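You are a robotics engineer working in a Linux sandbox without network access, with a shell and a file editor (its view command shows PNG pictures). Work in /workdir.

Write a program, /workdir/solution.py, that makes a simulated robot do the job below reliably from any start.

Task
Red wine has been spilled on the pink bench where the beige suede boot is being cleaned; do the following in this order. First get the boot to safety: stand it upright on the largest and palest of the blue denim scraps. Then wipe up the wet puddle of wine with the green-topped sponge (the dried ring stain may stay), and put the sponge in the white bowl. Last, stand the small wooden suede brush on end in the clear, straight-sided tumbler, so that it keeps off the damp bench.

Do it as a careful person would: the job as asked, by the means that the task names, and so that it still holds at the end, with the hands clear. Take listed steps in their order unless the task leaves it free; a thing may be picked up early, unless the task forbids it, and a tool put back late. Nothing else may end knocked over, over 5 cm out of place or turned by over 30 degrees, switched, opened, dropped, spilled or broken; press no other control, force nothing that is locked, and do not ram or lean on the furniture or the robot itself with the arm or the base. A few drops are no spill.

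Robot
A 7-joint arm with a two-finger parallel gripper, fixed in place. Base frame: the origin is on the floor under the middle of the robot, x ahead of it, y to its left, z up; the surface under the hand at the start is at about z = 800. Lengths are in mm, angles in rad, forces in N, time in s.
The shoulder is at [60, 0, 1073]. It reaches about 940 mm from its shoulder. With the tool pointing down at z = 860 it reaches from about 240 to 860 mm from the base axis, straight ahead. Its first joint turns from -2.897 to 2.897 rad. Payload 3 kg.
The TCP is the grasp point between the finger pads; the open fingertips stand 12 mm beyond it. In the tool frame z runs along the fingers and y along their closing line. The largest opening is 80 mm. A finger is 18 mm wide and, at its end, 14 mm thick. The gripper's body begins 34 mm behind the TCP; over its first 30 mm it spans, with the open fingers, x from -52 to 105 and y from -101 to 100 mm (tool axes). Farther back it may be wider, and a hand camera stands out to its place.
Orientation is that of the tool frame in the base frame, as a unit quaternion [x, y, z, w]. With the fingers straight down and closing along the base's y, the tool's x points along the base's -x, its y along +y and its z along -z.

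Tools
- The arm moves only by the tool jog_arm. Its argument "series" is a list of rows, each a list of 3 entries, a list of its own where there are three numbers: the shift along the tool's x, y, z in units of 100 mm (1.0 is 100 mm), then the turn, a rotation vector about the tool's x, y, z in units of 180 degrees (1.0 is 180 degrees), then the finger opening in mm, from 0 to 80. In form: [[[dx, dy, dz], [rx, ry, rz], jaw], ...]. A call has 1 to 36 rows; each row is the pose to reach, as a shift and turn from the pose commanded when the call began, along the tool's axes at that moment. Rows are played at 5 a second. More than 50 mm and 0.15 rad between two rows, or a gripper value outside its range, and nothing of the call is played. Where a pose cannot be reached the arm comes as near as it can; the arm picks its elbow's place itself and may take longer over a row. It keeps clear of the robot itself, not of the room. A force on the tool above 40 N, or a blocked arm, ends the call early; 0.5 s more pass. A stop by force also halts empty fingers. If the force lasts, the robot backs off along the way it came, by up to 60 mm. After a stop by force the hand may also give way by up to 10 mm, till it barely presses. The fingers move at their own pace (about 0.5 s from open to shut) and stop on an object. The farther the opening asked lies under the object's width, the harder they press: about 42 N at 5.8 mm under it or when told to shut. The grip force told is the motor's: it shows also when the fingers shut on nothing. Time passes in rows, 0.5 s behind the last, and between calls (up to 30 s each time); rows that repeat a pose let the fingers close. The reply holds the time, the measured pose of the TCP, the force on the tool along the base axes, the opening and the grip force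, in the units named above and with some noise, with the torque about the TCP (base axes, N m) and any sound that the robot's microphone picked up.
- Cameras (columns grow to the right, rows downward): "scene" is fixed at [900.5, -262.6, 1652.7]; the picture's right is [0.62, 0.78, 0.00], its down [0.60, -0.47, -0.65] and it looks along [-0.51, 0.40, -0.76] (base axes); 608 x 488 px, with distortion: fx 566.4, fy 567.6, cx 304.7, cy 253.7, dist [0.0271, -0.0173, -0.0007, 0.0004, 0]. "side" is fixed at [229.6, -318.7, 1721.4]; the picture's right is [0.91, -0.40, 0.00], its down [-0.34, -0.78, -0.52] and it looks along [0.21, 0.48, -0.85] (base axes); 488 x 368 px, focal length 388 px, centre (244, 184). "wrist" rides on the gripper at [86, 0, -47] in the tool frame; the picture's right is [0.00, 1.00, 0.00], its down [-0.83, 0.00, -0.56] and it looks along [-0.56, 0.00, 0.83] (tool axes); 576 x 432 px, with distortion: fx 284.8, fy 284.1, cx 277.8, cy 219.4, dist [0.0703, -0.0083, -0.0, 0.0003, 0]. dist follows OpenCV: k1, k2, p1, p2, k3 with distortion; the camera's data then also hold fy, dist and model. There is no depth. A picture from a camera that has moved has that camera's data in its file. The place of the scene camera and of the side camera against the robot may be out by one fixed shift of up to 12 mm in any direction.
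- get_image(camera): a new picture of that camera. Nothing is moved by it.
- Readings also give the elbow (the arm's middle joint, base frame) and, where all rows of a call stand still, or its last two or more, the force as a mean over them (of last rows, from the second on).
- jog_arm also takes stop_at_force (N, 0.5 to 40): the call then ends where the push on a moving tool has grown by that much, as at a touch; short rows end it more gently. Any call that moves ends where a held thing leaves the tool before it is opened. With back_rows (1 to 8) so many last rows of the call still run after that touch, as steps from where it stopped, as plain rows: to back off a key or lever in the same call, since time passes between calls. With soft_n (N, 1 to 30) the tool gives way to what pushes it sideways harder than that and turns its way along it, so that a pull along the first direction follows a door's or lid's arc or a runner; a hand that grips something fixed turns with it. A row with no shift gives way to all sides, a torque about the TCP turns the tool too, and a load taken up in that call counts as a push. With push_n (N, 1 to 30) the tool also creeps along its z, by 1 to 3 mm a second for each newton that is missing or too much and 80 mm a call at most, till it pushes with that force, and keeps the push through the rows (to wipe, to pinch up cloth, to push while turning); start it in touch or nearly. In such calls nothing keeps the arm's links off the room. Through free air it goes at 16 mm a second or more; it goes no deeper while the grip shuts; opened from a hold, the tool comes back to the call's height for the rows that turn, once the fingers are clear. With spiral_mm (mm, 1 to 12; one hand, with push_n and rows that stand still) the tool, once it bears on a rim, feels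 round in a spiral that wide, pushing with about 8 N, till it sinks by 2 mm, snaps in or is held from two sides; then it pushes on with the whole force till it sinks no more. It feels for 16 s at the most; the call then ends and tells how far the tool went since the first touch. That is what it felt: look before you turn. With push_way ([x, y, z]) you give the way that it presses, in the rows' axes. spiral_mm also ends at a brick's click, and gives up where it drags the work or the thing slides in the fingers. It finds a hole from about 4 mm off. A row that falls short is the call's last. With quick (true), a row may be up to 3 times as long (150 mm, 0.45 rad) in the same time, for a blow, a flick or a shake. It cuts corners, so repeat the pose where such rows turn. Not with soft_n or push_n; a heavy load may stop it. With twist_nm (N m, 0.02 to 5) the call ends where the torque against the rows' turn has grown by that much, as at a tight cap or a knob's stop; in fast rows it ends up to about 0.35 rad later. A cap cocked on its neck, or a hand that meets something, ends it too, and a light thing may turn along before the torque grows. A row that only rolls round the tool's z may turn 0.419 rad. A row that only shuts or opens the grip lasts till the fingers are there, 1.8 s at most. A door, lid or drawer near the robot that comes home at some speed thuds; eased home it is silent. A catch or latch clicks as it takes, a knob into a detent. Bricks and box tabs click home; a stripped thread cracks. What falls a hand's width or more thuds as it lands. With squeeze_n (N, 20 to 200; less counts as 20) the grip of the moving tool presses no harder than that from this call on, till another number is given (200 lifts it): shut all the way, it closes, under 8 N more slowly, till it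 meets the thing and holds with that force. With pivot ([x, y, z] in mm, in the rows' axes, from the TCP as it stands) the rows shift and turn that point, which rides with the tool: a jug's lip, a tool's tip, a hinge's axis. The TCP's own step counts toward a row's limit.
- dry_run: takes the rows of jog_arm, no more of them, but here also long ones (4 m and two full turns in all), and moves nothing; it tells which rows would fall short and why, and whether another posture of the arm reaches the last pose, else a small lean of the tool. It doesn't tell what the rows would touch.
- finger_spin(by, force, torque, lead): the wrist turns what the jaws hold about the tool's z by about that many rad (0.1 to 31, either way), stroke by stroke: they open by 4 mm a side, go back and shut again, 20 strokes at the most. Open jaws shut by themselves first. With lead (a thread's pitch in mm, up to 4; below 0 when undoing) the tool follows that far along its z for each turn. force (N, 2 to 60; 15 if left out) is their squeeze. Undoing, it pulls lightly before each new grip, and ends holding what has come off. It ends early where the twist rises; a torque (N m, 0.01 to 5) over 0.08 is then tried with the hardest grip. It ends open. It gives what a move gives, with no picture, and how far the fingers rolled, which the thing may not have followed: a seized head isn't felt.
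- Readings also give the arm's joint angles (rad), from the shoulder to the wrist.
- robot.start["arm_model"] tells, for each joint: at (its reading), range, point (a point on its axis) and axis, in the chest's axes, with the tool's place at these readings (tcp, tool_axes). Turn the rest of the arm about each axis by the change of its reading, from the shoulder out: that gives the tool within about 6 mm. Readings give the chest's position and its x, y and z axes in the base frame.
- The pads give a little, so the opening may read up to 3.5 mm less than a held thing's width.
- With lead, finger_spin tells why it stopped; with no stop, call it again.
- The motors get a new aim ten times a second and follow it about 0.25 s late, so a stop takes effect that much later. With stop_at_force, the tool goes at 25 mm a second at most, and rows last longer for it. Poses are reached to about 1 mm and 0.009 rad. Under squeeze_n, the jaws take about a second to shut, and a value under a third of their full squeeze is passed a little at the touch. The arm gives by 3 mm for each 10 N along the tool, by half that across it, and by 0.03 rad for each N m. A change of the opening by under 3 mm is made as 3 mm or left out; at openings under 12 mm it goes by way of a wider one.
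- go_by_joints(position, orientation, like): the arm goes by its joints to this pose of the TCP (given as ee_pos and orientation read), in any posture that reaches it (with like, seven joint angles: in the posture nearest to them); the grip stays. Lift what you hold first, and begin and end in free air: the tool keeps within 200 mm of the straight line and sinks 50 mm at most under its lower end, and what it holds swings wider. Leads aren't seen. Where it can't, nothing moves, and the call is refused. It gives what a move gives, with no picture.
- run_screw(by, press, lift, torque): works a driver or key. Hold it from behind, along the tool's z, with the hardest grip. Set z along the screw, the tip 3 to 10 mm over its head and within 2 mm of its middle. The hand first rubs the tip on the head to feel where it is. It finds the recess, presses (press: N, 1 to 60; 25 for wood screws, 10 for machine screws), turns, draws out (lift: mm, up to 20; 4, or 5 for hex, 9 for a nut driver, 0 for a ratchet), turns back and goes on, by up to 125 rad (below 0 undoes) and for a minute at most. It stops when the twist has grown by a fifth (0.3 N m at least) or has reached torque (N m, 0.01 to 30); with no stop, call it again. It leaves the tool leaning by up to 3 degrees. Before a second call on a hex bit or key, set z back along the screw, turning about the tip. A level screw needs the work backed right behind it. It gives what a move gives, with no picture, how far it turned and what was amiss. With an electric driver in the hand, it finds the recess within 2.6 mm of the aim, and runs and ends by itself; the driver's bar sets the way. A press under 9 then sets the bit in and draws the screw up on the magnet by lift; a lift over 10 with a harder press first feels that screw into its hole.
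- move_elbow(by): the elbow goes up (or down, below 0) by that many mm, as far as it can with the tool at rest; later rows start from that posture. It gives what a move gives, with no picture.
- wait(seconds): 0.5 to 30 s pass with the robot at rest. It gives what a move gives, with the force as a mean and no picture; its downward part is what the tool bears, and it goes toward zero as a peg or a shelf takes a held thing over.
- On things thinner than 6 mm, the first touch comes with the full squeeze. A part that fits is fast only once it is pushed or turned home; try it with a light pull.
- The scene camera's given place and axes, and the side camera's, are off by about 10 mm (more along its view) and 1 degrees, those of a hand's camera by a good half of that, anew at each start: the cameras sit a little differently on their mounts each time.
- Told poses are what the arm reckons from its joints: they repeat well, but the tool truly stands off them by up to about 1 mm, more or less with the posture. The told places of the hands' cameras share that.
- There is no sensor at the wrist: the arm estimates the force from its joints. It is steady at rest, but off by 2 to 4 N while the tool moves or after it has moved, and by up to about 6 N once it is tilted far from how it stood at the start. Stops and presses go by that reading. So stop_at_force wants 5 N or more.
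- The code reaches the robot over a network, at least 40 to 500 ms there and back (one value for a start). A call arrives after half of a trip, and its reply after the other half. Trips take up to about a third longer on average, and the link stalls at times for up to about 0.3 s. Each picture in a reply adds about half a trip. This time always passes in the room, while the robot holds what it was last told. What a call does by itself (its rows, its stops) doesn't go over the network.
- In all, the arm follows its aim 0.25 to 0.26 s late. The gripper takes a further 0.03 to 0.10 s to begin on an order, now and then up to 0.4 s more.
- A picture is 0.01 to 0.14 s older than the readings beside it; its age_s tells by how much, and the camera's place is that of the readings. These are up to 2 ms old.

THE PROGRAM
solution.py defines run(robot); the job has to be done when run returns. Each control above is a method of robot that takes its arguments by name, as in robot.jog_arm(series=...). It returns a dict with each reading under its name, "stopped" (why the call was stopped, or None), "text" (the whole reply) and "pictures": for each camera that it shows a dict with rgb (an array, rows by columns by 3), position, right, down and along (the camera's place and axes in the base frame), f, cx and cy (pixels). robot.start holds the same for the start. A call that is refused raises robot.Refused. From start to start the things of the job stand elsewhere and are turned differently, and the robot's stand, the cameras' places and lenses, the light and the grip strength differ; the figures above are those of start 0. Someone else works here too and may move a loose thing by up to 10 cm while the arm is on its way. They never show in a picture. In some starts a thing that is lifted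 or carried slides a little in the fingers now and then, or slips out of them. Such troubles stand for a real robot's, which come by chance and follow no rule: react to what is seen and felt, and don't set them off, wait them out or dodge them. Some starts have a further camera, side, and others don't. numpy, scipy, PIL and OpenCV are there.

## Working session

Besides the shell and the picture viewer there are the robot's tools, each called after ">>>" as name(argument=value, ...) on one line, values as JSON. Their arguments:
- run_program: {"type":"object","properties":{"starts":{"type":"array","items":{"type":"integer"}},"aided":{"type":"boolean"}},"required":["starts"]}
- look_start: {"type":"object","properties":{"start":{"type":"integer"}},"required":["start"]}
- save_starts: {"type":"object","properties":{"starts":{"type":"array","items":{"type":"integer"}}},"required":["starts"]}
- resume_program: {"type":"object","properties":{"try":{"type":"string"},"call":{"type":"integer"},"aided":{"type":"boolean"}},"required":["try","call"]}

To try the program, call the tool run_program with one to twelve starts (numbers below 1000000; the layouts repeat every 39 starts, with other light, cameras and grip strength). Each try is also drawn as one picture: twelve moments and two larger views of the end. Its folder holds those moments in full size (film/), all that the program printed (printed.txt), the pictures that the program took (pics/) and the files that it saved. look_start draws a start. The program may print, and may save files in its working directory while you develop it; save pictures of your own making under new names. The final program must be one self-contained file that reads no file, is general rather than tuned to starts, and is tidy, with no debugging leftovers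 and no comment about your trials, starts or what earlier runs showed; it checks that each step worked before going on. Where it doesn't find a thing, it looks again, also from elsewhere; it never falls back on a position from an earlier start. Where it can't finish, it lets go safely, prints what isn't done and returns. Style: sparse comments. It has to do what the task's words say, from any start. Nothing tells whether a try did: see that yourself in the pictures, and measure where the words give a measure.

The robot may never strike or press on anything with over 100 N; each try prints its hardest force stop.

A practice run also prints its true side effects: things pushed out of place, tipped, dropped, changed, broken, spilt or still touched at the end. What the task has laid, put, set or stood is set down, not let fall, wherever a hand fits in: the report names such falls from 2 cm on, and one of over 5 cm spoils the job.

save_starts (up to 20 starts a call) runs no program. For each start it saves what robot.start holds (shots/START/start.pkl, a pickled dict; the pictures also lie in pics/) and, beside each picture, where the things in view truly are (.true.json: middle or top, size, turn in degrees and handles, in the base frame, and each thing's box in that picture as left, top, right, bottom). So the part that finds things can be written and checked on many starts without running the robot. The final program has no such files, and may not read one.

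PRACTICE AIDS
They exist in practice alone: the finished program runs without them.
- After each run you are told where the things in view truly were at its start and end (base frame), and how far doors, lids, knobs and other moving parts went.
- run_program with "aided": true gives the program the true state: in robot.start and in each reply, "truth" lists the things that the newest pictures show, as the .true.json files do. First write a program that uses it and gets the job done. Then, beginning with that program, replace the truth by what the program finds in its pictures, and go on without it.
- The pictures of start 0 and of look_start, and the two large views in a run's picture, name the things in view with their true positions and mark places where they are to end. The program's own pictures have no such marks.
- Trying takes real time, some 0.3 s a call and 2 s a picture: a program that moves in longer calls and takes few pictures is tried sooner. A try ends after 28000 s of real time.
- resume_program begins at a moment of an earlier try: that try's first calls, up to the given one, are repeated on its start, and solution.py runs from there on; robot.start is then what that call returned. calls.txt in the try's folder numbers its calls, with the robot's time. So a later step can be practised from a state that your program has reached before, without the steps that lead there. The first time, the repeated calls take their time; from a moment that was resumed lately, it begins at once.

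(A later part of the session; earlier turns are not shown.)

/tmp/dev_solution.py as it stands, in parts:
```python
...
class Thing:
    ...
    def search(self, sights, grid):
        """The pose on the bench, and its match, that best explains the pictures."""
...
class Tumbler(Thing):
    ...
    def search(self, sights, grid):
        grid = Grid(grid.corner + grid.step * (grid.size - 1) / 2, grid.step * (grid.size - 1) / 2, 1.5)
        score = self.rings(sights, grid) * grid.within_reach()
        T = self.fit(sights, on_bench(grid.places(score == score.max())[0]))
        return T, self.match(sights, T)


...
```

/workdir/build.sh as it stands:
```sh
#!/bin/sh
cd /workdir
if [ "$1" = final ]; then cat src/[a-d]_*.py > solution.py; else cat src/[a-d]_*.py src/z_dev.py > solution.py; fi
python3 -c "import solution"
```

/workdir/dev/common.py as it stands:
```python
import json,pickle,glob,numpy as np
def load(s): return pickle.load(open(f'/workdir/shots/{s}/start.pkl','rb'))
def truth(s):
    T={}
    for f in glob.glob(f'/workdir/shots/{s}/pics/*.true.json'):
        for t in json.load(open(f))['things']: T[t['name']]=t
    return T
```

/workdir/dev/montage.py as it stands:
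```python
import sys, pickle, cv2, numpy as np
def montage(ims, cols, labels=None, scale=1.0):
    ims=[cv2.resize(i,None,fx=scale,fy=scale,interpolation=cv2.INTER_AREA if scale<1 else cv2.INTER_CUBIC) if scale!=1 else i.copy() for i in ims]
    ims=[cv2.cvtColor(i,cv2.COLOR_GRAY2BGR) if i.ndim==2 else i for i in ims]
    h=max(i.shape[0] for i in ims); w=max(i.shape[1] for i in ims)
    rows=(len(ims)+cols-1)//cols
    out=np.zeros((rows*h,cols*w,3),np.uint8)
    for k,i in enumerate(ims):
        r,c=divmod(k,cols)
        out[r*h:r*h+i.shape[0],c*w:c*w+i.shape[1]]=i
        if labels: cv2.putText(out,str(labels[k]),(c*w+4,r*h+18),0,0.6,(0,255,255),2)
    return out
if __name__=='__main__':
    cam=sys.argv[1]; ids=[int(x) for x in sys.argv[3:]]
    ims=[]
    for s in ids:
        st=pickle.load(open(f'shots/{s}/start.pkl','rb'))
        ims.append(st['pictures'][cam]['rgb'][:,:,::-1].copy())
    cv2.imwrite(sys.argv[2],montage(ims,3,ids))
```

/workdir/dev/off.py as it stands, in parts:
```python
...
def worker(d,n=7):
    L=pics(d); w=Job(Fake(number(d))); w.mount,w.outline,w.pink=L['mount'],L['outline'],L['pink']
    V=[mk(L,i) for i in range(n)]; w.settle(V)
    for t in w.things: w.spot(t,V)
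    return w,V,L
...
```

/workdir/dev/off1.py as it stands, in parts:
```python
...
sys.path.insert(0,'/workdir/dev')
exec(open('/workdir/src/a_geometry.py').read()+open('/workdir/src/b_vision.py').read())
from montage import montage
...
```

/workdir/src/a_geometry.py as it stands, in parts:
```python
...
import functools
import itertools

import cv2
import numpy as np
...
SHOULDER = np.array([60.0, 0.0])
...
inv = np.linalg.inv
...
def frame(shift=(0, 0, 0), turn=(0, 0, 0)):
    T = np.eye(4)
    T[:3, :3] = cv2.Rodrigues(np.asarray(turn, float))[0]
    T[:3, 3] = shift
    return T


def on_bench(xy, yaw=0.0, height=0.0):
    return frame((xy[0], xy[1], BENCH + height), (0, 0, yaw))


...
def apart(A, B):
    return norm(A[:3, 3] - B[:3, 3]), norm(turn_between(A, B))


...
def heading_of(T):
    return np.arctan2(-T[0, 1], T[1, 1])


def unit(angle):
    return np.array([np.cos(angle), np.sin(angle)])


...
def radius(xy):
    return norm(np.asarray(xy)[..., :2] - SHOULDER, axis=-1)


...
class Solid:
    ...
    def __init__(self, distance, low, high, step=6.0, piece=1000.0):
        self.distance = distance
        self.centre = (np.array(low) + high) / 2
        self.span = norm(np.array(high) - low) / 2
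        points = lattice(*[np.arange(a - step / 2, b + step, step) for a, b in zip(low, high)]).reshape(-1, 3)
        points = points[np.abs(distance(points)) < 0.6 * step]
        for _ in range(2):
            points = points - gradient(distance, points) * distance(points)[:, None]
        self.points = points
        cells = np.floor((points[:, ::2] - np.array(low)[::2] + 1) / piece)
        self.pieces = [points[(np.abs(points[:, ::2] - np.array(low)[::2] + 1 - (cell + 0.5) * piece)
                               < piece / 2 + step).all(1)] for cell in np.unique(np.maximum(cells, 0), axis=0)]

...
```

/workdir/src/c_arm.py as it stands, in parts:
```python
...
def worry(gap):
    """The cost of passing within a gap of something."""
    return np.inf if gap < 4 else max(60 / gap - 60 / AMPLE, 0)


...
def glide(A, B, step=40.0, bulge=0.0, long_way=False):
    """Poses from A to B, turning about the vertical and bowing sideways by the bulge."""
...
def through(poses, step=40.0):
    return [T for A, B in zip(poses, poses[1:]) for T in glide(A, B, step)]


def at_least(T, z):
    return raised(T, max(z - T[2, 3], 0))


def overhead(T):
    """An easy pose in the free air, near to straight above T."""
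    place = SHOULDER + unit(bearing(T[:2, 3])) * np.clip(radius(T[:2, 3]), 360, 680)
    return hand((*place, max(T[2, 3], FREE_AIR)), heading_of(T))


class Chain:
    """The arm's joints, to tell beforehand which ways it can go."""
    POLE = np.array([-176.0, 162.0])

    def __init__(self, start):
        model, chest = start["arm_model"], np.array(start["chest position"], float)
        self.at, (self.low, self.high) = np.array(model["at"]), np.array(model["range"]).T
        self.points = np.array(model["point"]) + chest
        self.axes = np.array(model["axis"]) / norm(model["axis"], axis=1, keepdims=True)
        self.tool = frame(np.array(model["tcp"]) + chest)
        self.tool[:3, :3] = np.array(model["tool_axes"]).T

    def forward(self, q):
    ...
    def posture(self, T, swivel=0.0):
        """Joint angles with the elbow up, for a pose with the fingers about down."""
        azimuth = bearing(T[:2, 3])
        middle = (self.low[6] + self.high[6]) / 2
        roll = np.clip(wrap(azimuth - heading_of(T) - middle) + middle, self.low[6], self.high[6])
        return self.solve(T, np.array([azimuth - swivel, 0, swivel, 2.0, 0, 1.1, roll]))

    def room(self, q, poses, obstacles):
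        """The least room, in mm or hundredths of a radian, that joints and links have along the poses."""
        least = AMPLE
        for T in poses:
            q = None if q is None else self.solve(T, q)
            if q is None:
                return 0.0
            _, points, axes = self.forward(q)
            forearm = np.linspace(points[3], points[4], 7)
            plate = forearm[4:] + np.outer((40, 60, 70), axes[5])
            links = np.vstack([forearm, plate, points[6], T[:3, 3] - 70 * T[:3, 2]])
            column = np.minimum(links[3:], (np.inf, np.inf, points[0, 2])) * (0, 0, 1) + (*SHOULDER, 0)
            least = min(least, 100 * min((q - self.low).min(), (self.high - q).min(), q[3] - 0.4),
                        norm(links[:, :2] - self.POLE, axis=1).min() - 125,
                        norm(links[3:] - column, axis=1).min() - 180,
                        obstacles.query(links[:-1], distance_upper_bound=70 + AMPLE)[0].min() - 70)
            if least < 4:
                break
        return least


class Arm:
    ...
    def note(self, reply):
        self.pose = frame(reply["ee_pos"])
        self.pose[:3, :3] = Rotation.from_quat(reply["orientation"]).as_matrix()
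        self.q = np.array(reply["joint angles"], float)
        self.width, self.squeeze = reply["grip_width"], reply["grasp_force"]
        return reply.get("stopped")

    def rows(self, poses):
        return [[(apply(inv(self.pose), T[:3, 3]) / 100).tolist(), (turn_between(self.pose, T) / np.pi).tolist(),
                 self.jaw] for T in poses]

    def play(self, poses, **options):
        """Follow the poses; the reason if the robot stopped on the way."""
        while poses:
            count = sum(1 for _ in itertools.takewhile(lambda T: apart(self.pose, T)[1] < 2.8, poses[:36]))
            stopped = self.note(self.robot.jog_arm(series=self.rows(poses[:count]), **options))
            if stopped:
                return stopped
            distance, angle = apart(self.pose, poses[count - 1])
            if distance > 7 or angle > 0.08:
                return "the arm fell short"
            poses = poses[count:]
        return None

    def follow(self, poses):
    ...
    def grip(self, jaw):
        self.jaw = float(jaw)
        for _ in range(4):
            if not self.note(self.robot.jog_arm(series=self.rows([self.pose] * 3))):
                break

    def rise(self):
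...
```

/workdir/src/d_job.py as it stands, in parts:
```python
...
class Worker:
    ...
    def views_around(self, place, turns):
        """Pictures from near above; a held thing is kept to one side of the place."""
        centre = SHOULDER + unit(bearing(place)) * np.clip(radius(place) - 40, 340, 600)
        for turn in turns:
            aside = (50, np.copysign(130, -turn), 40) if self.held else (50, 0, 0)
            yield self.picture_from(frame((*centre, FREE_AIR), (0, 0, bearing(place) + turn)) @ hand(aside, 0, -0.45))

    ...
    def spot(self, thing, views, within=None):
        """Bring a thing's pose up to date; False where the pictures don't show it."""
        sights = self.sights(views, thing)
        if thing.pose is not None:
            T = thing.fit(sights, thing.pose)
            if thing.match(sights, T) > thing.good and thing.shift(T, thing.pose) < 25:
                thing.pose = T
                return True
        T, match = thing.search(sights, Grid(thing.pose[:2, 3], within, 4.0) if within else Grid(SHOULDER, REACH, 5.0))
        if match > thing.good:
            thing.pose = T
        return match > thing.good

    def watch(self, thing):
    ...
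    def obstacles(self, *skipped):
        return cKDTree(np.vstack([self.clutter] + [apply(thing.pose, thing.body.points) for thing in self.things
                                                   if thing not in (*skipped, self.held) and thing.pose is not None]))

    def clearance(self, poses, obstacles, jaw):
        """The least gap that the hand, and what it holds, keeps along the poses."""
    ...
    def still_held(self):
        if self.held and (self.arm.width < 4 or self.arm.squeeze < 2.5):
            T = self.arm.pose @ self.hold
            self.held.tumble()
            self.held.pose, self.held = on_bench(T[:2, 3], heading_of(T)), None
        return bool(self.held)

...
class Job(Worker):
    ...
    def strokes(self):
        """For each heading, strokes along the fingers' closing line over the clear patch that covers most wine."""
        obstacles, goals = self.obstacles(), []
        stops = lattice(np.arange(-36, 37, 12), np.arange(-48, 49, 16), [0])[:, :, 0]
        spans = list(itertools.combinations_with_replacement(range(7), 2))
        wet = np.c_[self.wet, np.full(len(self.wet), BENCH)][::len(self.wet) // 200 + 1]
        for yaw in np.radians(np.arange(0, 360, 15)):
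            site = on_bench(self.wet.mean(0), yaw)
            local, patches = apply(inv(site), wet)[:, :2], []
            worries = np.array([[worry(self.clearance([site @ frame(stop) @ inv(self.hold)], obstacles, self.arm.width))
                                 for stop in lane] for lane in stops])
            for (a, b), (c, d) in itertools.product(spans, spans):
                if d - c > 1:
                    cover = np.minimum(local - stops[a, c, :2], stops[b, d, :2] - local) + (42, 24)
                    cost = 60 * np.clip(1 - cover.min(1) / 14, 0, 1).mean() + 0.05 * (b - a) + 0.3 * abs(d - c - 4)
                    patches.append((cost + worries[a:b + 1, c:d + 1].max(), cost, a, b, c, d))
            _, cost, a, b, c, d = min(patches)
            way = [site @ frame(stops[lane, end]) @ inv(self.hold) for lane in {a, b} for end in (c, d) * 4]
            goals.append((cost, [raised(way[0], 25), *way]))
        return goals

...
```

```bash
cd /workdir && grep -n "bowl" runs/018_start108/trace.txt | cut -c1-150 | head -30; grep -n -A28 "look_for_wine" runs/018_start108/trace.txt | cut -c1-170 | head -60
```

```text
18:  21.3 spot bowl True <139.2 785.9 800.0 0.0 0.0 -0.0> err [ 0.2 -0.1] yaw  m 1.00 cpu 0.1
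57:  51.5 spot bowl True <138.6 784.7 800.0 0.0 0.0 -0.0> err [-0.4 -1.3] yaw  m 1.00 cpu 0.0
154: 154.8       ~truth white bowl [139.0, 786.0, 831.0] -> [81.0, 794.0, 831.0] yaw -45.00 tilt 0
158: 154.8       ~truth white bowl [81.0, 794.0, 831.0] -> [56.0, 798.0, 831.0] yaw -45.00 tilt 0
159: 154.8 spot bowl False <138.6 784.7 800.0 0.0 0.0 -0.0> err [ 82.6 -13.3] yaw  m 0.14 cpu 0.0
160: 154.8 watch bowl inf cpu 0.1
162: 154.8 spot bowl False <138.6 784.7 800.0 0.0 0.0 -0.0> err [ 82.6 -13.3] yaw  m 0.15 cpu 0.1
164: 154.8 spot bowl False <138.6 784.7 800.0 0.0 0.0 -0.0> err [ 82.6 -13.3] yaw  m 0.15 cpu 0.1
166: 154.8 spot bowl False <138.6 784.7 800.0 0.0 0.0 -0.0> err [ 82.6 -13.3] yaw  m 0.15 cpu 0.1
174: 163.4 spot bowl False <138.6 784.7 800.0 0.0 0.0 -0.0> err [ 82.6 -13.3] yaw  m 0.14 cpu 0.1
178: 166.1 spot bowl True <644.1 572.7 800.0 0.0 0.0 -0.0> err [ 588.1 -225.3] yaw  m 0.73 cpu 0.1
180: 166.1 !! bowl_sponge NoWay there is no clear way for the arm
204: 215.2 spot bowl True <55.2 796.1 800.0 0.0 0.0 -0.0> err [-0.8 -1.9] yaw  m 0.93 cpu 0.1
211: 221.7 spot bowl True <55.4 796.7 800.0 0.0 0.0 -0.0> err [-0.6 -1.3] yaw  m 1.00 cpu 0.0
212: 221.7 sponge_in_bowl False cpu 0.2
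239: 241.1 spot bowl True <55.7 797.2 800.0 0.0 0.0 -0.0> err [-0.3 -0.8] yaw  m 1.00 cpu 0.0
240: 241.1 watch bowl 0.51 cpu 0.1
248: 248.9 bowl_sponge cpu 0.6
255: 257.3 spot bowl True <55.5 797.0 800.0 0.0 0.0 -0.0> err [-0.5 -1. ] yaw  m 0.87 cpu 0.0
256: 257.3 sponge_in_bowl True cpu 0.2
293: 289.5 spot bowl True <55.0 797.7 800.0 0.0 0.0 -0.0> err [-1.  -0.3] yaw  m 0.81 cpu 0.0
366: 360.8 spot bowl True <55.4 797.1 800.0 0.0 0.0 -0.0> err [-0.6 -0.9] yaw  m 0.87 cpu 0.0
367: 360.8 sponge_in_bowl True cpu 0.1
149: 149.9 look_for_wine 0 cpu 0.3
150- 149.9 wipe cpu 8.9
151- 149.9    choose 1080 evals 4 cost 3.80 strain 0.07 0 0 False cpu 0.1
152- 154.8   #75 jog 17 [139 785 914] h30 t0 F [-1.6, -1.9, -1.6] w 31.70 9.80 q [ 1.6  1.  -0.2  0.9  0.2  1.2  0.9] 
153- 154.8       ~truth sponge [327.0, 391.0, 958.0] -> [142.0, 787.0, 902.0] yaw None tilt None
154- 154.8       ~truth white bowl [139.0, 786.0, 831.0] -> [81.0, 794.0, 831.0] yaw -45.00 tilt 0
155- 154.8 check_hold sponge off [ 3.  2. -1.] tilt None w 31.70 <0.8 -0.2 26.3 0.3 -179.9 -0.0> cpu 0.0
156- 154.8 carry cpu 0.1
157- 154.8   #76 pic 25 wrist
158- 154.8       ~truth white bowl [81.0, 794.0, 831.0] -> [56.0, 798.0, 831.0] yaw -45.00 tilt 0
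159- 154.8 spot bowl False <138.6 784.7 800.0 0.0 0.0 -0.0> err [ 82.6 -13.3] yaw  m 0.14 cpu 0.0
160- 154.8 watch bowl inf cpu 0.1
161- 154.8   #77 pic 26 wrist
162- 154.8 spot bowl False <138.6 784.7 800.0 0.0 0.0 -0.0> err [ 82.6 -13.3] yaw  m 0.15 cpu 0.1
163- 154.8   #78 pic 27 wrist
164- 154.8 spot bowl False <138.6 784.7 800.0 0.0 0.0 -0.0> err [ 82.6 -13.3] yaw  m 0.15 cpu 0.1
165- 154.8   #79 pic 28 wrist
166- 154.8 spot bowl False <138.6 784.7 800.0 0.0 0.0 -0.0> err [ 82.6 -13.3] yaw  m 0.15 cpu 0.1
167- 158.9   #80 jog 3 [ 139  785 1010] h30 t0 F [0.1, -1.6, -1.8] w 31.70 9.80 q [ 1.6  1.  -0.2  0.7  0.2  1.5  0.9] 
168- 158.9       ~truth sponge [142.0, 786.0, 901.0] -> [142.0, 787.0, 998.0] yaw None tilt None
169- 160.8   #81 jog 4 [ 128  677 1100] h30 t0 F [1.3, -2.1, -2.2] w 31.70 9.90 q [ 1.7  0.4 -0.3  1.4  0.1  1.3  0.9] 
170- 160.8       ~truth sponge [142.0, 787.0, 998.0] -> [131.0, 678.0, 1088.0] yaw None tilt None
171- 163.4   #82 go_ 0 [ 348  248 1261] h40 t8 F [0.6, -1.7, -2.1] w 31.70 10.00 q [ 0.7 -0.4  0.   2.   0.   1.7 -0. ] 
172- 163.4       ~truth sponge [131.0, 678.0, 1088.0] -> [349.0, 248.0, 1248.0] yaw None tilt None
173- 163.4   #83 pic 29 wrist
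174- 163.4 spot bowl False <138.6 784.7 800.0 0.0 0.0 -0.0> err [ 82.6 -13.3] yaw  m 0.14 cpu 0.1
175- 166.1   #84 go_ 0 [ 157  368 1260] h75 t8 F [1.8, -2.4, -3.5] w 31.70 10.00 q [ 1.3 -0.4  0.   2.   0.   1.7 -0. ] 
176- 166.1       ~truth sponge [349.0, 248.0, 1248.0] -> [158.0, 369.0, 1248.0] yaw None tilt None
177- 166.1   #85 pic 30 wrist
```

```bash
cd /workdir && python3 - <<'EOF'
import re
def sub(path, old, new):
    s=open(path).read(); assert s.count(old)==1,(path,old,s.count(old)); open(path,'w').write(s.replace(old,new))
sub('src/a_geometry.py','import itertools\n','import itertools\nimport re\n')
sub('src/c_arm.py','''            stopped = self.note(self.robot.jog_arm(series=self.rows(poses[:count]), **options))
            if stopped:
                return stopped
''','''            stopped = self.note(self.robot.jog_arm(series=self.rows(poses[:count]), **options))
            if stopped and self.gripping() and (loss := re.search(r"row (\\d+): the held thing left", stopped)):
                # Foam yields so far that it can pass for lost while it is still held.
                poses = poses[int(loss[1]):]
                poses = glide(self.pose, poses[0]) + poses[1:] if poses else []
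                continue
            if stopped:
                return stopped
''')
sub('src/c_arm.py','''    def rows(self, poses):''','''    def gripping(self):
        return self.width > 4 and self.squeeze > 2.5

    def rows(self, poses):''')
sub('src/c_arm.py','''        for _ in range(4):
            if not self.note(self.robot.jog_arm(series=self.rows([self.pose] * 3))):
                break
''','''        for _ in range(2):
            if not self.note(self.robot.jog_arm(series=self.rows([self.pose] * 3))):
                break
''') if False else None
sub('src/c_arm.py','''            least = min(least, 100 * min((q - self.low).min(), (self.high - q).min(), q[3] - 0.4),
''','''            least = min(least, 100 * min((q - self.low).min(), ((self.high - q) * self.SLOW).min(), q[3] - 0.4),
''')
sub('src/c_arm.py','''    POLE = np.array([-176.0, 162.0])
''','''    POLE = np.array([-176.0, 162.0])
    SLOW = np.array([1, 1, 1, 3, 1, 1, 1])
''')
sub('src/d_job.py','''        if self.held and (self.arm.width < 4 or self.arm.squeeze < 2.5):''','''        if self.held and not self.arm.gripping():''')
sub('src/d_job.py','''            aside = (50, np.copysign(130, -turn), 40) if self.held else (50, 0, 0)
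''','''            aside = (0, np.copysign(130, turn * (radius(place) - 520)), 40) if self.held else (50, 0, 0)
''')
sub('src/d_job.py','''        if match > thing.good:
            thing.pose = T
        return match > thing.good
''','''        astray = match > thing.good and thing.pose is not None and apart(T, thing.pose)[0] > 300
        if match <= thing.good + 0.15 * astray:
            return False
        thing.pose = T
        return True
''')
sub('src/d_job.py','''            worries = np.array([[worry(self.clearance([site @ frame(stop) @ inv(self.hold)], obstacles, self.arm.width))
                                 for stop in lane] for lane in stops])
''','''            poses = [[site @ frame(stop) @ inv(self.hold) for stop in lane] for lane in stops]
            q = chain.posture(at_least(poses[3][3], 900)) if radius(site[:2, 3]) > 360 else chain.posture(overhead(poses[3][3]))
            worries = np.array([[worry(self.clearance([T], obstacles, self.arm.width)) + worry(chain.room(q, [T], obstacles))
                                 for T in lane] for lane in poses])
''')
sub('src/d_job.py','''            way = [site @ frame(stops[lane, end]) @ inv(self.hold) for lane in {a, b} for end in (c, d) * 4]
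''','''            way = [poses[lane][end] for lane in {a, b} for end in (c, d) * 4]
''')
sub('src/d_job.py','''        obstacles, goals = self.obstacles(), []
        stops =''','''        chain, obstacles, goals = self.arm.chain, self.obstacles(), []
        stops =''')
EOF
cat > dev/wipe37.py <<'EOF'
exec(open('/workdir/dev/off.py').read())
d='runs/018_start115'
w,V,L=worker(d)
w.wine=w.wet=L['wine']; w.clutter=L['clutter']
ch=w.arm.chain
w.boot.pose=on_bench((641,203),np.radians(-39))
w.held=w.sponge; w.hold=frame((0.2,0.5,24.4),np.radians((-0.3,-180,0)))
w.arm.width=33.4
t=time.process_time(); G=w.strokes(); print('cpu',time.process_time()-t)
for c,way in G: print(round(c,1), round(np.degrees(heading_of(way[0]))), [tuple(np.round(T[:2,3]).astype(int).tolist()) for T in way[1:3]+way[-2:]], round(w.clearance(through(way,30),w.obstacles(),33.4)), round(ch.room(ch.posture(overhead(way[0])),through(way,70),w.obstacles())))
obs=cKDTree(np.array([[5000.,0,0]]))
for r in (330,380,450,510,530,600,700,800):
    out=[]
    place=SHOULDER+r*unit(0.5)
    w.picture_from=lambda T: round(ch.room(ch.posture(T),[T],obs))
    print(r,list(w.views_around(place,(0,1.3,-1.3))))
EOF
python3 dev/wipe37.py
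```

```text
cpu 1.629102086
43.8 0 [(437, 64), (437, 96), (437, 64), (437, 96)] 7 35
24.4 15 [(428, 39), (412, 101), (428, 39), (412, 101)] 6 18
8.2 30 [(409, 35), (377, 90), (430, 47), (398, 102)] 9 8
7.6 45 [(412, 37), (367, 82), (429, 54), (384, 99)] 5 11
33.4 60 [(433, 72), (378, 104), (433, 72), (378, 104)] 7 27
30.9 75 [(441, 75), (380, 92), (441, 75), (380, 92)] 14 26
30.5 90 [(433, 85), (369, 85), (433, 85), (369, 85)] 13 16
31.6 105 [(447, 61), (417, 53), (444, 73), (413, 65)] 13 27
8.6 120 [(443, 73), (387, 41), (437, 84), (381, 52)] 8 11
15.0 135 [(426, 92), (381, 46), (418, 100), (373, 55)] 19 14
32.7 150 [(404, 103), (380, 61), (404, 103), (380, 61)] 5 20
47.3 165 [(378, 105), (370, 74), (378, 105), (370, 74)] 6 14
43.8 180 [(436, 97), (436, 65), (436, 97), (436, 65)] 8 35
32.8 -165 [(423, 105), (439, 43), (423, 105), (439, 43)] 17 26
8.2 -150 [(397, 103), (429, 47), (376, 91), (408, 35)] 9 7
0.3 -135 [(395, 89), (440, 43), (361, 55), (406, 9)] 1 0
0.5 -120 [(371, 94), (440, 54), (347, 52), (416, 12)] 3 0
4.6 -105 [(369, 57), (431, 40), (366, 45), (428, 29)] 21 5
4.6 -90 [(368, 61), (432, 61), (368, 49), (432, 49)] 33 9
3.2 -75 [(366, 52), (443, 72), (369, 40), (447, 61)] 24 8
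8.6 -60 [(380, 51), (436, 83), (386, 40), (442, 72)] 24 10
15.0 -45 [(372, 54), (417, 99), (381, 45), (426, 91)] 18 13
32.7 -30 [(380, 60), (404, 102), (380, 60), (404, 102)] 5 20
47.3 -15 [(370, 73), (378, 104), (370, 73), (378, 104)] 5 14
330 [35, 35, 35]
380 [35, 35, 35]
450 [35, 35, 35]
510 [35, 35, 35]
530 [35, 35, 35]
600 [35, 35, 35]
700 [35, 35, 35]
800 [35, 35, 35]
```

```bash
cd /workdir && python3 - <<'EOF'
s=open('src/d_job.py').read()
old='''            q = chain.posture(at_least(poses[3][3], 900)) if radius(site[:2, 3]) > 360 else chain.posture(overhead(poses[3][3]))
'''
assert old in s
open('src/d_job.py','w').write(s.replace(old,'''            q = chain.posture(overhead(poses[3][3]))
'''))
EOF
python3 dev/wipe37.py | head -3; ./build.sh; for f in runs/01[5678]*/trace.txt; do n=$(echo $f | sed 's/.*start\([0-9]*\).*/\1/'); grep -h "survey middle" $f | sed 's/.*wine \[ *\([-0-9.]*\) *\([-0-9.]*\) *\] \([0-9]*\).*/\1 \2 \3/' | awk -v n=$n '{printf "%d L%d\n", sqrt(($1-60)^2+$2^2), n%39}'; done | sort -n | head -18 | tr '\n' ';'; echo; for f in runs/01[678]*/trace.txt; do c=$(grep -c "look_for_wine" $f); [ $c -gt 1 ] && echo -n "$f:$c "; done
```

```text
cpu 1.6512570850000001
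43.8 0 [(437, 64), (437, 96), (437, 64), (437, 96)] 7 35
24.4 15 [(428, 39), (412, 101), (428, 39), (412, 101)] 6 18
344 L37;345 L1;345 L37;354 L11;355 L22;355 L28;355 L3;356 L20;357 L29;358 L29;363 L9;364 L33;370 L25;370 L25;370 L25;371 L13;373 L8;388 L16;
runs/016_start87/trace.txt:2 runs/018_start115/trace.txt:4 
```

>>> run_program(starts=[115,193,232,118,128,139,145,120,137,146,126,147], aided=true)

```text
start 115: the program ran to its end; ended at 261 s after 174 calls; force stops 0; side effects: none; picture: runs/020_start115/film.png
truly, at the start (base frame, mm): suede boot middle [586.0, -105.0, 894.0], turned -35.0 degrees; pale denim scrap middle [642.0, 203.0, 801.0], its own corners [[555.0, 116.0, 801.0], [741.0, 136.0, 802.0], [728.0, 284.0, 801.0], [542.0, 264.0, 801.0]], 100% lying open; sponge middle [391.0, 184.0, 816.0]; white bowl middle [318.0, 357.0, 831.0], turned 111.0 degrees; suede brush middle [436.0, -350.0, 816.0], turned 154.0 degrees; tumbler middle [383.0, -73.0, 855.0], turned -49.0 degrees
truly, at the end (base frame, mm): suede boot middle [640.0, 205.0, 895.0], turned -38.0 degrees; pale denim scrap middle [642.0, 204.0, 801.0], its own corners [[555.0, 117.0, 801.0], [740.0, 136.0, 802.0], [727.0, 284.0, 801.0], [541.0, 265.0, 801.0]], 100% lying open; sponge middle [319.0, 355.0, 833.0]; white bowl middle [318.0, 357.0, 831.0], turned 111.0 degrees; suede brush middle [387.0, -67.0, 869.0], turned -121.0 degrees; tumbler middle [383.0, -73.0, 855.0], turned -49.0 degrees
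truly, parts that move: small spray bottle trigger turns from 0 (shut) to 20 (open) degrees: -0 at the start, -0 to -0 on the way, -0 at the end; shoe care drawer slides from 0 (shut) to 340 (open) mm: 0 at the start, 0 to 0 on the way, 0 at the end; craft drawer slides from 0 (shut) to 340 (open) mm: 0 at the start, 0 to 0 on the way, 0 at the end

start 193: the program ran to its end; ended at 318 s after 170 calls; force stops 0; side effects: none; picture: runs/020_start193/film.png
truly, at the start (base frame, mm): suede boot middle [586.0, -105.0, 894.0], turned -35.0 degrees; pale denim scrap middle [642.0, 203.0, 801.0], its own corners [[555.0, 116.0, 801.0], [741.0, 136.0, 802.0], [728.0, 284.0, 801.0], [542.0, 264.0, 801.0]], 100% lying open; sponge middle [391.0, 184.0, 816.0]; white bowl middle [318.0, 357.0, 831.0], turned 111.0 degrees; suede brush middle [436.0, -350.0, 816.0], turned 154.0 degrees; tumbler middle [383.0, -73.0, 855.0], turned -49.0 degrees
truly, at the end (base frame, mm): suede boot middle [641.0, 206.0, 895.0], turned -33.0 degrees; pale denim scrap middle [649.0, 202.0, 801.0], its own corners [[562.0, 116.0, 801.0], [748.0, 135.0, 802.0], [736.0, 282.0, 801.0], [549.0, 264.0, 801.0]], 100% lying open; sponge middle [319.0, 355.0, 833.0]; white bowl middle [318.0, 357.0, 831.0], turned 111.0 degrees; suede brush middle [388.0, -76.0, 869.0], turned -30.0 degrees; tumbler middle [383.0, -73.0, 855.0], turned -49.0 degrees
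truly, parts that move: small spray bottle trigger turns from 0 (shut) to 20 (open) degrees: -0 at the start, -0 to -0 on the way, -0 at the end; shoe care drawer slides from 0 (shut) to 340 (open) mm: 0 at the start, 0 to 0 on the way, 0 at the end; craft drawer slides from 0 (shut) to 340 (open) mm: 0 at the start, 0 to 0 on the way, 0 at the end

start 232: the program ran to its end; ended at 245 s after 140 calls; force stops 0; side effects: none; picture: runs/020_start232/film.png
truly, at the start (base frame, mm): suede boot middle [586.0, -105.0, 894.0], turned -35.0 degrees; pale denim scrap middle [642.0, 203.0, 801.0], its own corners [[555.0, 116.0, 801.0], [741.0, 136.0, 802.0], [728.0, 284.0, 801.0], [542.0, 264.0, 801.0]], 100% lying open; sponge middle [391.0, 184.0, 816.0]; white bowl middle [318.0, 357.0, 831.0], turned 111.0 degrees; suede brush middle [436.0, -350.0, 816.0], turned 154.0 degrees; tumbler middle [383.0, -73.0, 855.0], turned -49.0 degrees
truly, at the end (base frame, mm): suede boot middle [639.0, 205.0, 895.0], turned -38.0 degrees; pale denim scrap middle [643.0, 203.0, 801.0], its own corners [[556.0, 117.0, 801.0], [742.0, 135.0, 802.0], [729.0, 283.0, 801.0], [543.0, 265.0, 801.0]], 100% lying open; sponge middle [319.0, 355.0, 833.0]; white bowl middle [318.0, 357.0, 831.0], turned 111.0 degrees; suede brush middle [381.0, -74.0, 869.0], turned 151.0 degrees; tumbler middle [383.0, -73.0, 855.0], turned -49.0 degrees
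truly, parts that move: small spray bottle trigger turns from 0 (shut) to 20 (open) degrees: -0 at the start, -0 to -0 on the way, -0 at the end

start 118: the program ran to its end; ended at 234 s after 142 calls; force stops 0; side effects: none; picture: runs/020_start118/film.png
truly, at the start (base frame, mm): suede boot middle [675.0, -105.0, 894.0], turned -113.0 degrees; pale denim scrap middle [642.0, 203.0, 801.0], its own corners [[555.0, 116.0, 801.0], [741.0, 136.0, 802.0], [728.0, 284.0, 801.0], [542.0, 264.0, 801.0]], 100% lying open; sponge middle [304.0, 336.0, 816.0]; white bowl middle [499.0, 438.0, 831.0], turned -111.0 degrees; suede brush middle [506.0, -18.0, 816.0], turned -80.0 degrees; tumbler middle [495.0, -215.0, 855.0], turned -52.0 degrees
truly, at the end (base frame, mm): suede boot middle [645.0, 208.0, 895.0], turned -128.0 degrees; pale denim scrap middle [643.0, 203.0, 801.0], its own corners [[555.0, 117.0, 801.0], [741.0, 134.0, 802.0], [730.0, 282.0, 801.0], [544.0, 265.0, 801.0]], 100% lying open; sponge middle [500.0, 438.0, 833.0]; white bowl middle [499.0, 438.0, 831.0], turned -111.0 degrees; suede brush middle [490.0, -211.0, 869.0], turned -60.0 degrees; tumbler middle [495.0, -215.0, 855.0], turned -52.0 degrees; wine glass middle [790.0, 460.0, 902.0], turned 0.0 degrees
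truly, parts that move: small spray bottle trigger turns from 0 (shut) to 20 (open) degrees: -0 at the start, -0 to -0 on the way, -0 at the end

start 128: the program ran to its end; ended at 215 s after 98 calls; force stops 0; side effects: none; picture: runs/020_start128/film.png
truly, at the start (base frame, mm): suede boot middle [571.0, -88.0, 894.0], turned -58.0 degrees; pale denim scrap middle [642.0, 253.0, 801.0], its own corners [[555.0, 166.0, 801.0], [741.0, 186.0, 802.0], [728.0, 334.0, 801.0], [542.0, 314.0, 801.0]], 100% lying open; sponge middle [304.0, 264.0, 816.0]; white bowl middle [439.0, 458.0, 831.0], turned 62.0 degrees; suede brush middle [353.0, -159.0, 816.0], turned 157.0 degrees; tumbler middle [330.0, -45.0, 855.0], turned 139.0 degrees
truly, at the end (base frame, mm): suede boot middle [640.0, 254.0, 895.0], turned -38.0 degrees; pale denim scrap middle [643.0, 253.0, 801.0], its own corners [[556.0, 167.0, 801.0], [741.0, 186.0, 802.0], [729.0, 334.0, 801.0], [543.0, 315.0, 801.0]], 100% lying open; sponge middle [439.0, 459.0, 833.0]; white bowl middle [439.0, 458.0, 831.0], turned 62.0 degrees; suede brush middle [325.0, -41.0, 869.0], turned -30.0 degrees; tumbler middle [330.0, -45.0, 855.0], turned 139.0 degrees; wine glass middle [790.0, 510.0, 902.0], turned 0.0 degrees
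truly, parts that move: small spray bottle trigger turns from 0 (shut) to 20 (open) degrees: -0 at the start, -0 to -0 on the way, -0 at the end

start 139: the program ran to its end; ended at 174 s after 98 calls; force stops 0; side effects: none; picture: runs/020_start139/film.png
truly, at the start (base frame, mm): suede boot middle [597.0, 55.0, 894.0], turned -157.0 degrees; pale denim scrap middle [642.0, 253.0, 801.0], its own corners [[555.0, 166.0, 801.0], [741.0, 186.0, 802.0], [728.0, 334.0, 801.0], [542.0, 314.0, 801.0]], 100% lying open; sponge middle [322.0, 261.0, 816.0]; white bowl middle [439.0, 481.0, 831.0], turned -14.0 degrees; suede brush middle [336.0, -296.0, 816.0], turned -18.0 degrees; tumbler middle [389.0, -149.0, 855.0], turned -138.0 degrees
truly, at the end (base frame, mm): suede boot middle [641.0, 254.0, 895.0], turned -130.0 degrees; pale denim scrap middle [642.0, 253.0, 801.0], its own corners [[555.0, 166.0, 801.0], [741.0, 185.0, 802.0], [728.0, 333.0, 801.0], [542.0, 314.0, 801.0]], 100% lying open; sponge middle [440.0, 480.0, 833.0]; white bowl middle [439.0, 481.0, 831.0], turned -14.0 degrees; suede brush middle [390.0, -143.0, 869.0], turned 49.0 degrees; tumbler middle [389.0, -149.0, 855.0], turned -138.0 degrees; wine glass middle [790.0, 510.0, 902.0], turned 0.0 degrees
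truly, parts that move: small spray bottle trigger turns from 0 (shut) to 20 (open) degrees: -0 at the start, -0 to -0 on the way, -0 at the end; shoe care drawer slides from 0 (shut) to 340 (open) mm: 0 at the start, 0 to 0 on the way, 0 at the end

start 145: the program ran to its end; ended at 177 s after 119 calls; force stops 0; side effects: none; picture: runs/020_start145/film.png
truly, at the start (base frame, mm): suede boot middle [547.0, -89.0, 894.0], turned -46.0 degrees; pale denim scrap middle [642.0, 253.0, 801.0], its own corners [[555.0, 166.0, 801.0], [741.0, 186.0, 802.0], [728.0, 334.0, 801.0], [542.0, 314.0, 801.0]], 100% lying open; sponge middle [349.0, 279.0, 816.0]; white bowl middle [582.0, 538.0, 831.0], turned 87.0 degrees; suede brush middle [336.0, -29.0, 816.0], turned -141.0 degrees; tumbler middle [320.0, -188.0, 855.0], turned -139.0 degrees
truly, at the end (base frame, mm): suede boot middle [641.0, 256.0, 895.0], turned -38.0 degrees; pale denim scrap middle [646.0, 253.0, 801.0], its own corners [[559.0, 166.0, 801.0], [744.0, 185.0, 802.0], [732.0, 333.0, 801.0], [546.0, 314.0, 801.0]], 100% lying open; sponge middle [583.0, 538.0, 833.0]; white bowl middle [582.0, 538.0, 831.0], turned 87.0 degrees; suede brush middle [319.0, -188.0, 869.0], turned -135.0 degrees; tumbler middle [320.0, -188.0, 855.0], turned -139.0 degrees; wine glass middle [790.0, 510.0, 902.0], turned 0.0 degrees; small spray bottle trigger middle [939.0, 350.0, 980.0], turned to -0.0 degrees (shut 0.0, open 20.0); wine bottle cap middle [970.0, 500.0, 1087.0], turned -90.0 degrees
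truly, parts that move: small spray bottle trigger turns from 0 (shut) to 20 (open) degrees: -0 at the start, -0 to -0 on the way, -0 at the end

start 120: the program ran to its end; ended at 187 s after 97 calls; force stops 0; side effects: none; picture: runs/020_start120/film.png
truly, at the start (base frame, mm): suede boot middle [670.0, -63.0, 894.0], turned -108.0 degrees; pale denim scrap middle [642.0, 253.0, 801.0], its own corners [[555.0, 166.0, 801.0], [741.0, 186.0, 802.0], [728.0, 334.0, 801.0], [542.0, 314.0, 801.0]], 100% lying open; sponge middle [485.0, 194.0, 816.0]; white bowl middle [347.0, 415.0, 831.0], turned -132.0 degrees; suede brush middle [414.0, -217.0, 816.0], turned 59.0 degrees; tumbler middle [306.0, -119.0, 855.0], turned -179.0 degrees
truly, at the end (base frame, mm): suede boot middle [644.0, 254.0, 895.0], turned 142.0 degrees; pale denim scrap middle [643.0, 253.0, 801.0], its own corners [[556.0, 166.0, 801.0], [742.0, 186.0, 802.0], [728.0, 334.0, 801.0], [542.0, 314.0, 801.0]], 100% lying open; sponge middle [347.0, 416.0, 833.0]; white bowl middle [347.0, 415.0, 831.0], turned -132.0 degrees; suede brush middle [307.0, -113.0, 869.0], turned -76.0 degrees; tumbler middle [306.0, -119.0, 855.0], turned -179.0 degrees
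truly, parts that move: small spray bottle trigger turns from 0 (shut) to 20 (open) degrees: -0 at the start, -0 to -0 on the way, -0 at the end

start 137: the program ran to its end; ended at 166 s after 97 calls; force stops 0; side effects: none; picture: runs/020_start137/film.png
truly, at the start (base frame, mm): suede boot middle [570.0, -43.0, 894.0], turned -98.0 degrees; pale denim scrap middle [642.0, 253.0, 801.0], its own corners [[555.0, 166.0, 801.0], [741.0, 186.0, 802.0], [728.0, 334.0, 801.0], [542.0, 314.0, 801.0]], 100% lying open; sponge middle [459.0, 267.0, 816.0]; white bowl middle [381.0, 479.0, 831.0], turned -78.0 degrees; suede brush middle [309.0, -173.0, 816.0], turned 175.0 degrees; tumbler middle [317.0, -84.0, 855.0], turned -12.0 degrees
truly, at the end (base frame, mm): suede boot middle [643.0, 256.0, 895.0], turned -129.0 degrees; pale denim scrap middle [642.0, 253.0, 801.0], its own corners [[555.0, 167.0, 801.0], [741.0, 186.0, 802.0], [728.0, 334.0, 801.0], [542.0, 314.0, 801.0]], 100% lying open; sponge middle [382.0, 479.0, 833.0]; white bowl middle [381.0, 479.0, 831.0], turned -78.0 degrees; suede brush middle [317.0, -83.0, 869.0], turned -60.0 degrees; tumbler middle [317.0, -84.0, 855.0], turned -12.0 degrees; wine glass middle [790.0, 510.0, 902.0], turned 0.0 degrees
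truly, parts that move: small spray bottle trigger turns from 0 (shut) to 20 (open) degrees: -0 at the start, -0 to -0 on the way, -0 at the end

start 146: the program ran to its end; ended at 200 s after 97 calls; force stops 0; side effects: none; picture: runs/020_start146/film.png
truly, at the start (base frame, mm): suede boot middle [666.0, -194.0, 894.0], turned 0.0 degrees; pale denim scrap middle [642.0, 253.0, 801.0], its own corners [[555.0, 166.0, 801.0], [741.0, 186.0, 802.0], [728.0, 334.0, 801.0], [542.0, 314.0, 801.0]], 100% lying open; sponge middle [416.0, 256.0, 816.0]; white bowl middle [355.0, 502.0, 831.0], turned 16.0 degrees; suede brush middle [461.0, -236.0, 816.0], turned -77.0 degrees; tumbler middle [394.0, -65.0, 855.0], turned 101.0 degrees
truly, at the end (base frame, mm): suede boot middle [639.0, 256.0, 895.0], turned -37.0 degrees; pale denim scrap middle [643.0, 253.0, 801.0], its own corners [[555.0, 167.0, 801.0], [741.0, 186.0, 802.0], [728.0, 334.0, 801.0], [542.0, 315.0, 801.0]], 100% lying open; sponge middle [355.0, 501.0, 833.0]; white bowl middle [355.0, 502.0, 831.0], turned 16.0 degrees; suede brush middle [395.0, -63.0, 869.0], turned 60.0 degrees; tumbler middle [394.0, -65.0, 855.0], turned 101.0 degrees
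truly, parts that move: small spray bottle trigger turns from 0 (shut) to 20 (open) degrees: -0 at the start, -0 to -0 on the way, -0 at the end; shoe care drawer slides from 0 (shut) to 340 (open) mm: 0 at the start, 0 to 0 on the way, 0 at the end; craft drawer slides from 0 (shut) to 340 (open) mm: 0 at the start, 0 to 0 on the way, 0 at the end

start 126: the program ran to its end; ended at 252 s after 131 calls; force stops 0; side effects: none; picture: runs/020_start126/film.png
truly, at the start (base frame, mm): suede boot middle [441.0, -506.0, 894.0], turned 24.0 degrees; pale denim scrap middle [633.0, -275.0, 801.0], its own corners [[510.0, -275.0, 801.0], [655.0, -392.0, 802.0], [751.0, -279.0, 801.0], [605.0, -161.0, 801.0]], 100% lying open; sponge middle [708.0, -175.0, 816.0]; white bowl middle [639.0, 106.0, 831.0], turned -46.0 degrees; suede brush middle [164.0, -484.0, 816.0], turned -112.0 degrees; tumbler middle [303.0, -320.0, 855.0], turned 148.0 degrees
truly, at the end (base frame, mm): suede boot middle [630.0, -286.0, 895.0], turned -7.0 degrees; pale denim scrap middle [633.0, -276.0, 801.0], its own corners [[510.0, -276.0, 801.0], [656.0, -393.0, 802.0], [751.0, -279.0, 801.0], [605.0, -162.0, 801.0]], 100% lying open; sponge middle [641.0, 105.0, 834.0]; white bowl middle [639.0, 106.0, 831.0], turned -46.0 degrees; suede brush middle [304.0, -320.0, 869.0], turned -15.0 degrees; tumbler middle [303.0, -320.0, 855.0], turned 148.0 degrees; wine glass middle [919.0, -198.0, 902.0], turned -45.0 degrees
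truly, parts that move: small spray bottle trigger turns from 0 (shut) to 20 (open) degrees: -0 at the start, -0 to -0 on the way, -0 at the end

start 147: the program ran to its end; ended at 188 s after 106 calls; force stops 0; side effects: none; picture: runs/020_start147/film.png
truly, at the start (base frame, mm): suede boot middle [611.0, 358.0, 894.0], turned -136.0 degrees; pale denim scrap middle [311.0, 668.0, 801.0], its own corners [[311.0, 546.0, 801.0], [428.0, 691.0, 802.0], [314.0, 786.0, 801.0], [197.0, 641.0, 801.0]], 100% lying open; sponge middle [106.0, 443.0, 816.0]; white bowl middle [139.0, 786.0, 831.0], turned -45.0 degrees; suede brush middle [485.0, 202.0, 816.0], turned -13.0 degrees; tumbler middle [297.0, 271.0, 855.0], turned -131.0 degrees
truly, at the end (base frame, mm): suede boot middle [311.0, 668.0, 895.0], turned -174.0 degrees; pale denim scrap middle [311.0, 669.0, 801.0], its own corners [[311.0, 546.0, 801.0], [428.0, 691.0, 802.0], [314.0, 786.0, 801.0], [196.0, 640.0, 801.0]], 100% lying open; sponge middle [138.0, 788.0, 833.0]; white bowl middle [139.0, 786.0, 831.0], turned -45.0 degrees; suede brush middle [296.0, 272.0, 869.0], turned -60.0 degrees; tumbler middle [297.0, 271.0, 855.0], turned -131.0 degrees; wine glass middle [234.0, 955.0, 902.0], turned 45.0 degrees
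truly, parts that move: small spray bottle trigger turns from 0 (shut) to 20 (open) degrees: -0 at the start, -0 to -0 on the way, -0 at the end
```

```bash
cd /workdir && cat dev/sum.py && python3 dev/sum.py 020 | cut -c1-130 | awk '/^==/{n=0} n++<14'; for f in runs/020*/trace.txt; do echo -n "$f: "; grep "look_for_wine" $f | awk '{printf "%s ", $3}'; echo; done
```

```text
"""notable lines of traces"""
import sys,re,glob
for d in sorted(sum([glob.glob('/workdir/runs/'+a+'*') for a in sys.argv[1:]],[]),key=lambda d:(d.split('_')[0],int(d.split('start')[1]))):
    try: L=open(d+'/trace.txt').read().splitlines()
    except Exception: print(d,'no trace'); continue
    print('==',d.split('/')[-1],'layout',int(d.split('start')[1])%39,L[-1][:7])
    for l in L:
        w=l.split(); show=False
        if len(w)<2: continue
        if w[1]=='watch': show=float(w[-3])>20
        elif w[1]=='spot':
            m=re.search(r'err \[\s*(\S+)\s+(\S+)\s*\]',l); show='False' in l or (m and max(abs(float(m[1])),abs(float(m[2])))>8)
        elif w[1]=='calibrate': show=int(w[-1])<150
        elif w[1]=='choose': show=float(w[6])+float(w[8])>14
        elif w[1]=='look_for_wine': show=int(w[2])>7
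        elif w[1]=='lower': show=float(w[2])>12
        elif w[1]=='check_hold':
            m=re.search(r'off \[(.*?)\]',l); show=bool(m) and max(abs(float(x)) for x in m[1].split())>8; l=l.split('<')[0]
        elif w[1].startswith("#") and "left the tool" in l: show=False
        elif w[1].startswith('#'): show=('stopped' in l and 'stop_at' not in l and not('left the tool' in l and 'jog 3' in l)) or 'out of reach' in l or 'sound' in l or 'heard' in l
        elif w[1] in('survey','carry','reach_over'): show=w[1]!='survey' and float(w[-1])>10
        elif w[1] in('boot_stands','sponge_in_bowl','brush_in_tumbler'): show='False' in l
        elif w[1] in('~truth','stand_boot','wipe','bowl_sponge','stand_brush'): show=False
        elif w[1]=="let_go" or (w[1]=="!!" and w[2]=="carry"): show=False
        else: show=True
        if show: print('  ',re.sub(r' q \[.*?\]| cpu [01]\.\d','',l.strip())[:170])
== 020_start115 layout 37  260.6 
   85.5 look_for_wine 8
   117.9    choose 36 evals 21 cost 10.06 strain 13.35 <-49.0 0.0 20.0 178.0 -0.0 26.9> 0.50
   133.7 !! stand_brush Trouble stopped in row 5: the held thing left the tool; the commanded pose is now the measured one
   148.7 brush_in_tumbler False
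   148.7 !! reach_over NoWay there is no clear way for the arm
   158.8 !! stand_brush NoWay there is no clear way for the arm
   176.5 brush_in_tumbler False
   191.6 !! stand_brush Trouble stopped in row 7: the held thing left the tool; the commanded pose is now the measured one
   206.8 brush_in_tumbler False
== 020_start118 layout 1  233.4 
   34.1 !! stand_boot Trouble stopped in row 3: the held thing left the tool; the commanded pose is now the measured one
   52.6 boot_stands False
   63.9 !! stand_boot Trouble stopped in row 3: the held thing left the tool; the commanded pose is now the measured one
   80.7 boot_stands False
   99.4 lower 14.51
== 020_start120 layout 3  186.6 
== 020_start126 layout 9  251.3 
   68.8    choose 720 evals 102 cost 9.15 strain 5.32 0 90 False
   98.7 look_for_wine 97 cpu 2.4
   166.4 !! stand_brush Trouble stopped in row 5: the held thing left the tool; the commanded pose is now the measured one
   186.3 brush_in_tumbler False
   192.0 watch brush 57.21
== 020_start128 layout 11  214.4 
== 020_start137 layout 20  165.3 
== 020_start139 layout 22  173.0 
   40.9 lower 13.91
== 020_start145 layout 28  176.7 
   31.2 !! stand_boot Trouble stopped in row 9: the held thing left the tool; the commanded pose is now the measured one
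   46.9 boot_stands False
   64.8 lower 13.61
== 020_start146 layout 29  199.2 
   47.8 lower 12.72
== 020_start147 layout 30  187.2 
   122.0 watch brush 57.21
   133.1 watch brush 28.75
== 020_start193 layout 37  317.2 
   46.0 lower 17.10
   123.8    choose 36 evals 21 cost 10.67 strain 10.45 <-49.0 0.0 20.0 178.0 -0.0 26.9> 0
   144.6 !! stand_brush Trouble stopped in row 16: the held thing left the tool; the commanded pose is now the measured one
   163.1 brush_in_tumbler False
   184.8 !! stand_brush Trouble stopped in row 6: the held thing left the tool; the commanded pose is now the measured one
   205.9 brush_in_tumbler False
   226.1 !! stand_brush Trouble stopped in row 6: the held thing left the tool; the commanded pose is now the measured one
   246.7 brush_in_tumbler False
== 020_start232 layout 37  244.7 
   88.7 look_for_wine 10
   104.0 look_for_wine 13
   148.3 !! reach_over NoWay there is no clear way for the arm
   159.5 !! stand_brush NoWay there is no clear way for the arm
   184.7 brush_in_tumbler False
   194.2 watch brush 58.94
runs/020_start115/trace.txt: 8 1 
runs/020_start118/trace.txt: 0 
runs/020_start120/trace.txt: 0 
runs/020_start126/trace.txt: 97 0 
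runs/020_start128/trace.txt: 0 
runs/020_start137/trace.txt: 0 
runs/020_start139/trace.txt: 0 
runs/020_start145/trace.txt: 0 
runs/020_start146/trace.txt: 0 
runs/020_start147/trace.txt: 0 
runs/020_start193/trace.txt: 0 
runs/020_start232/trace.txt: 10 13 0 
```

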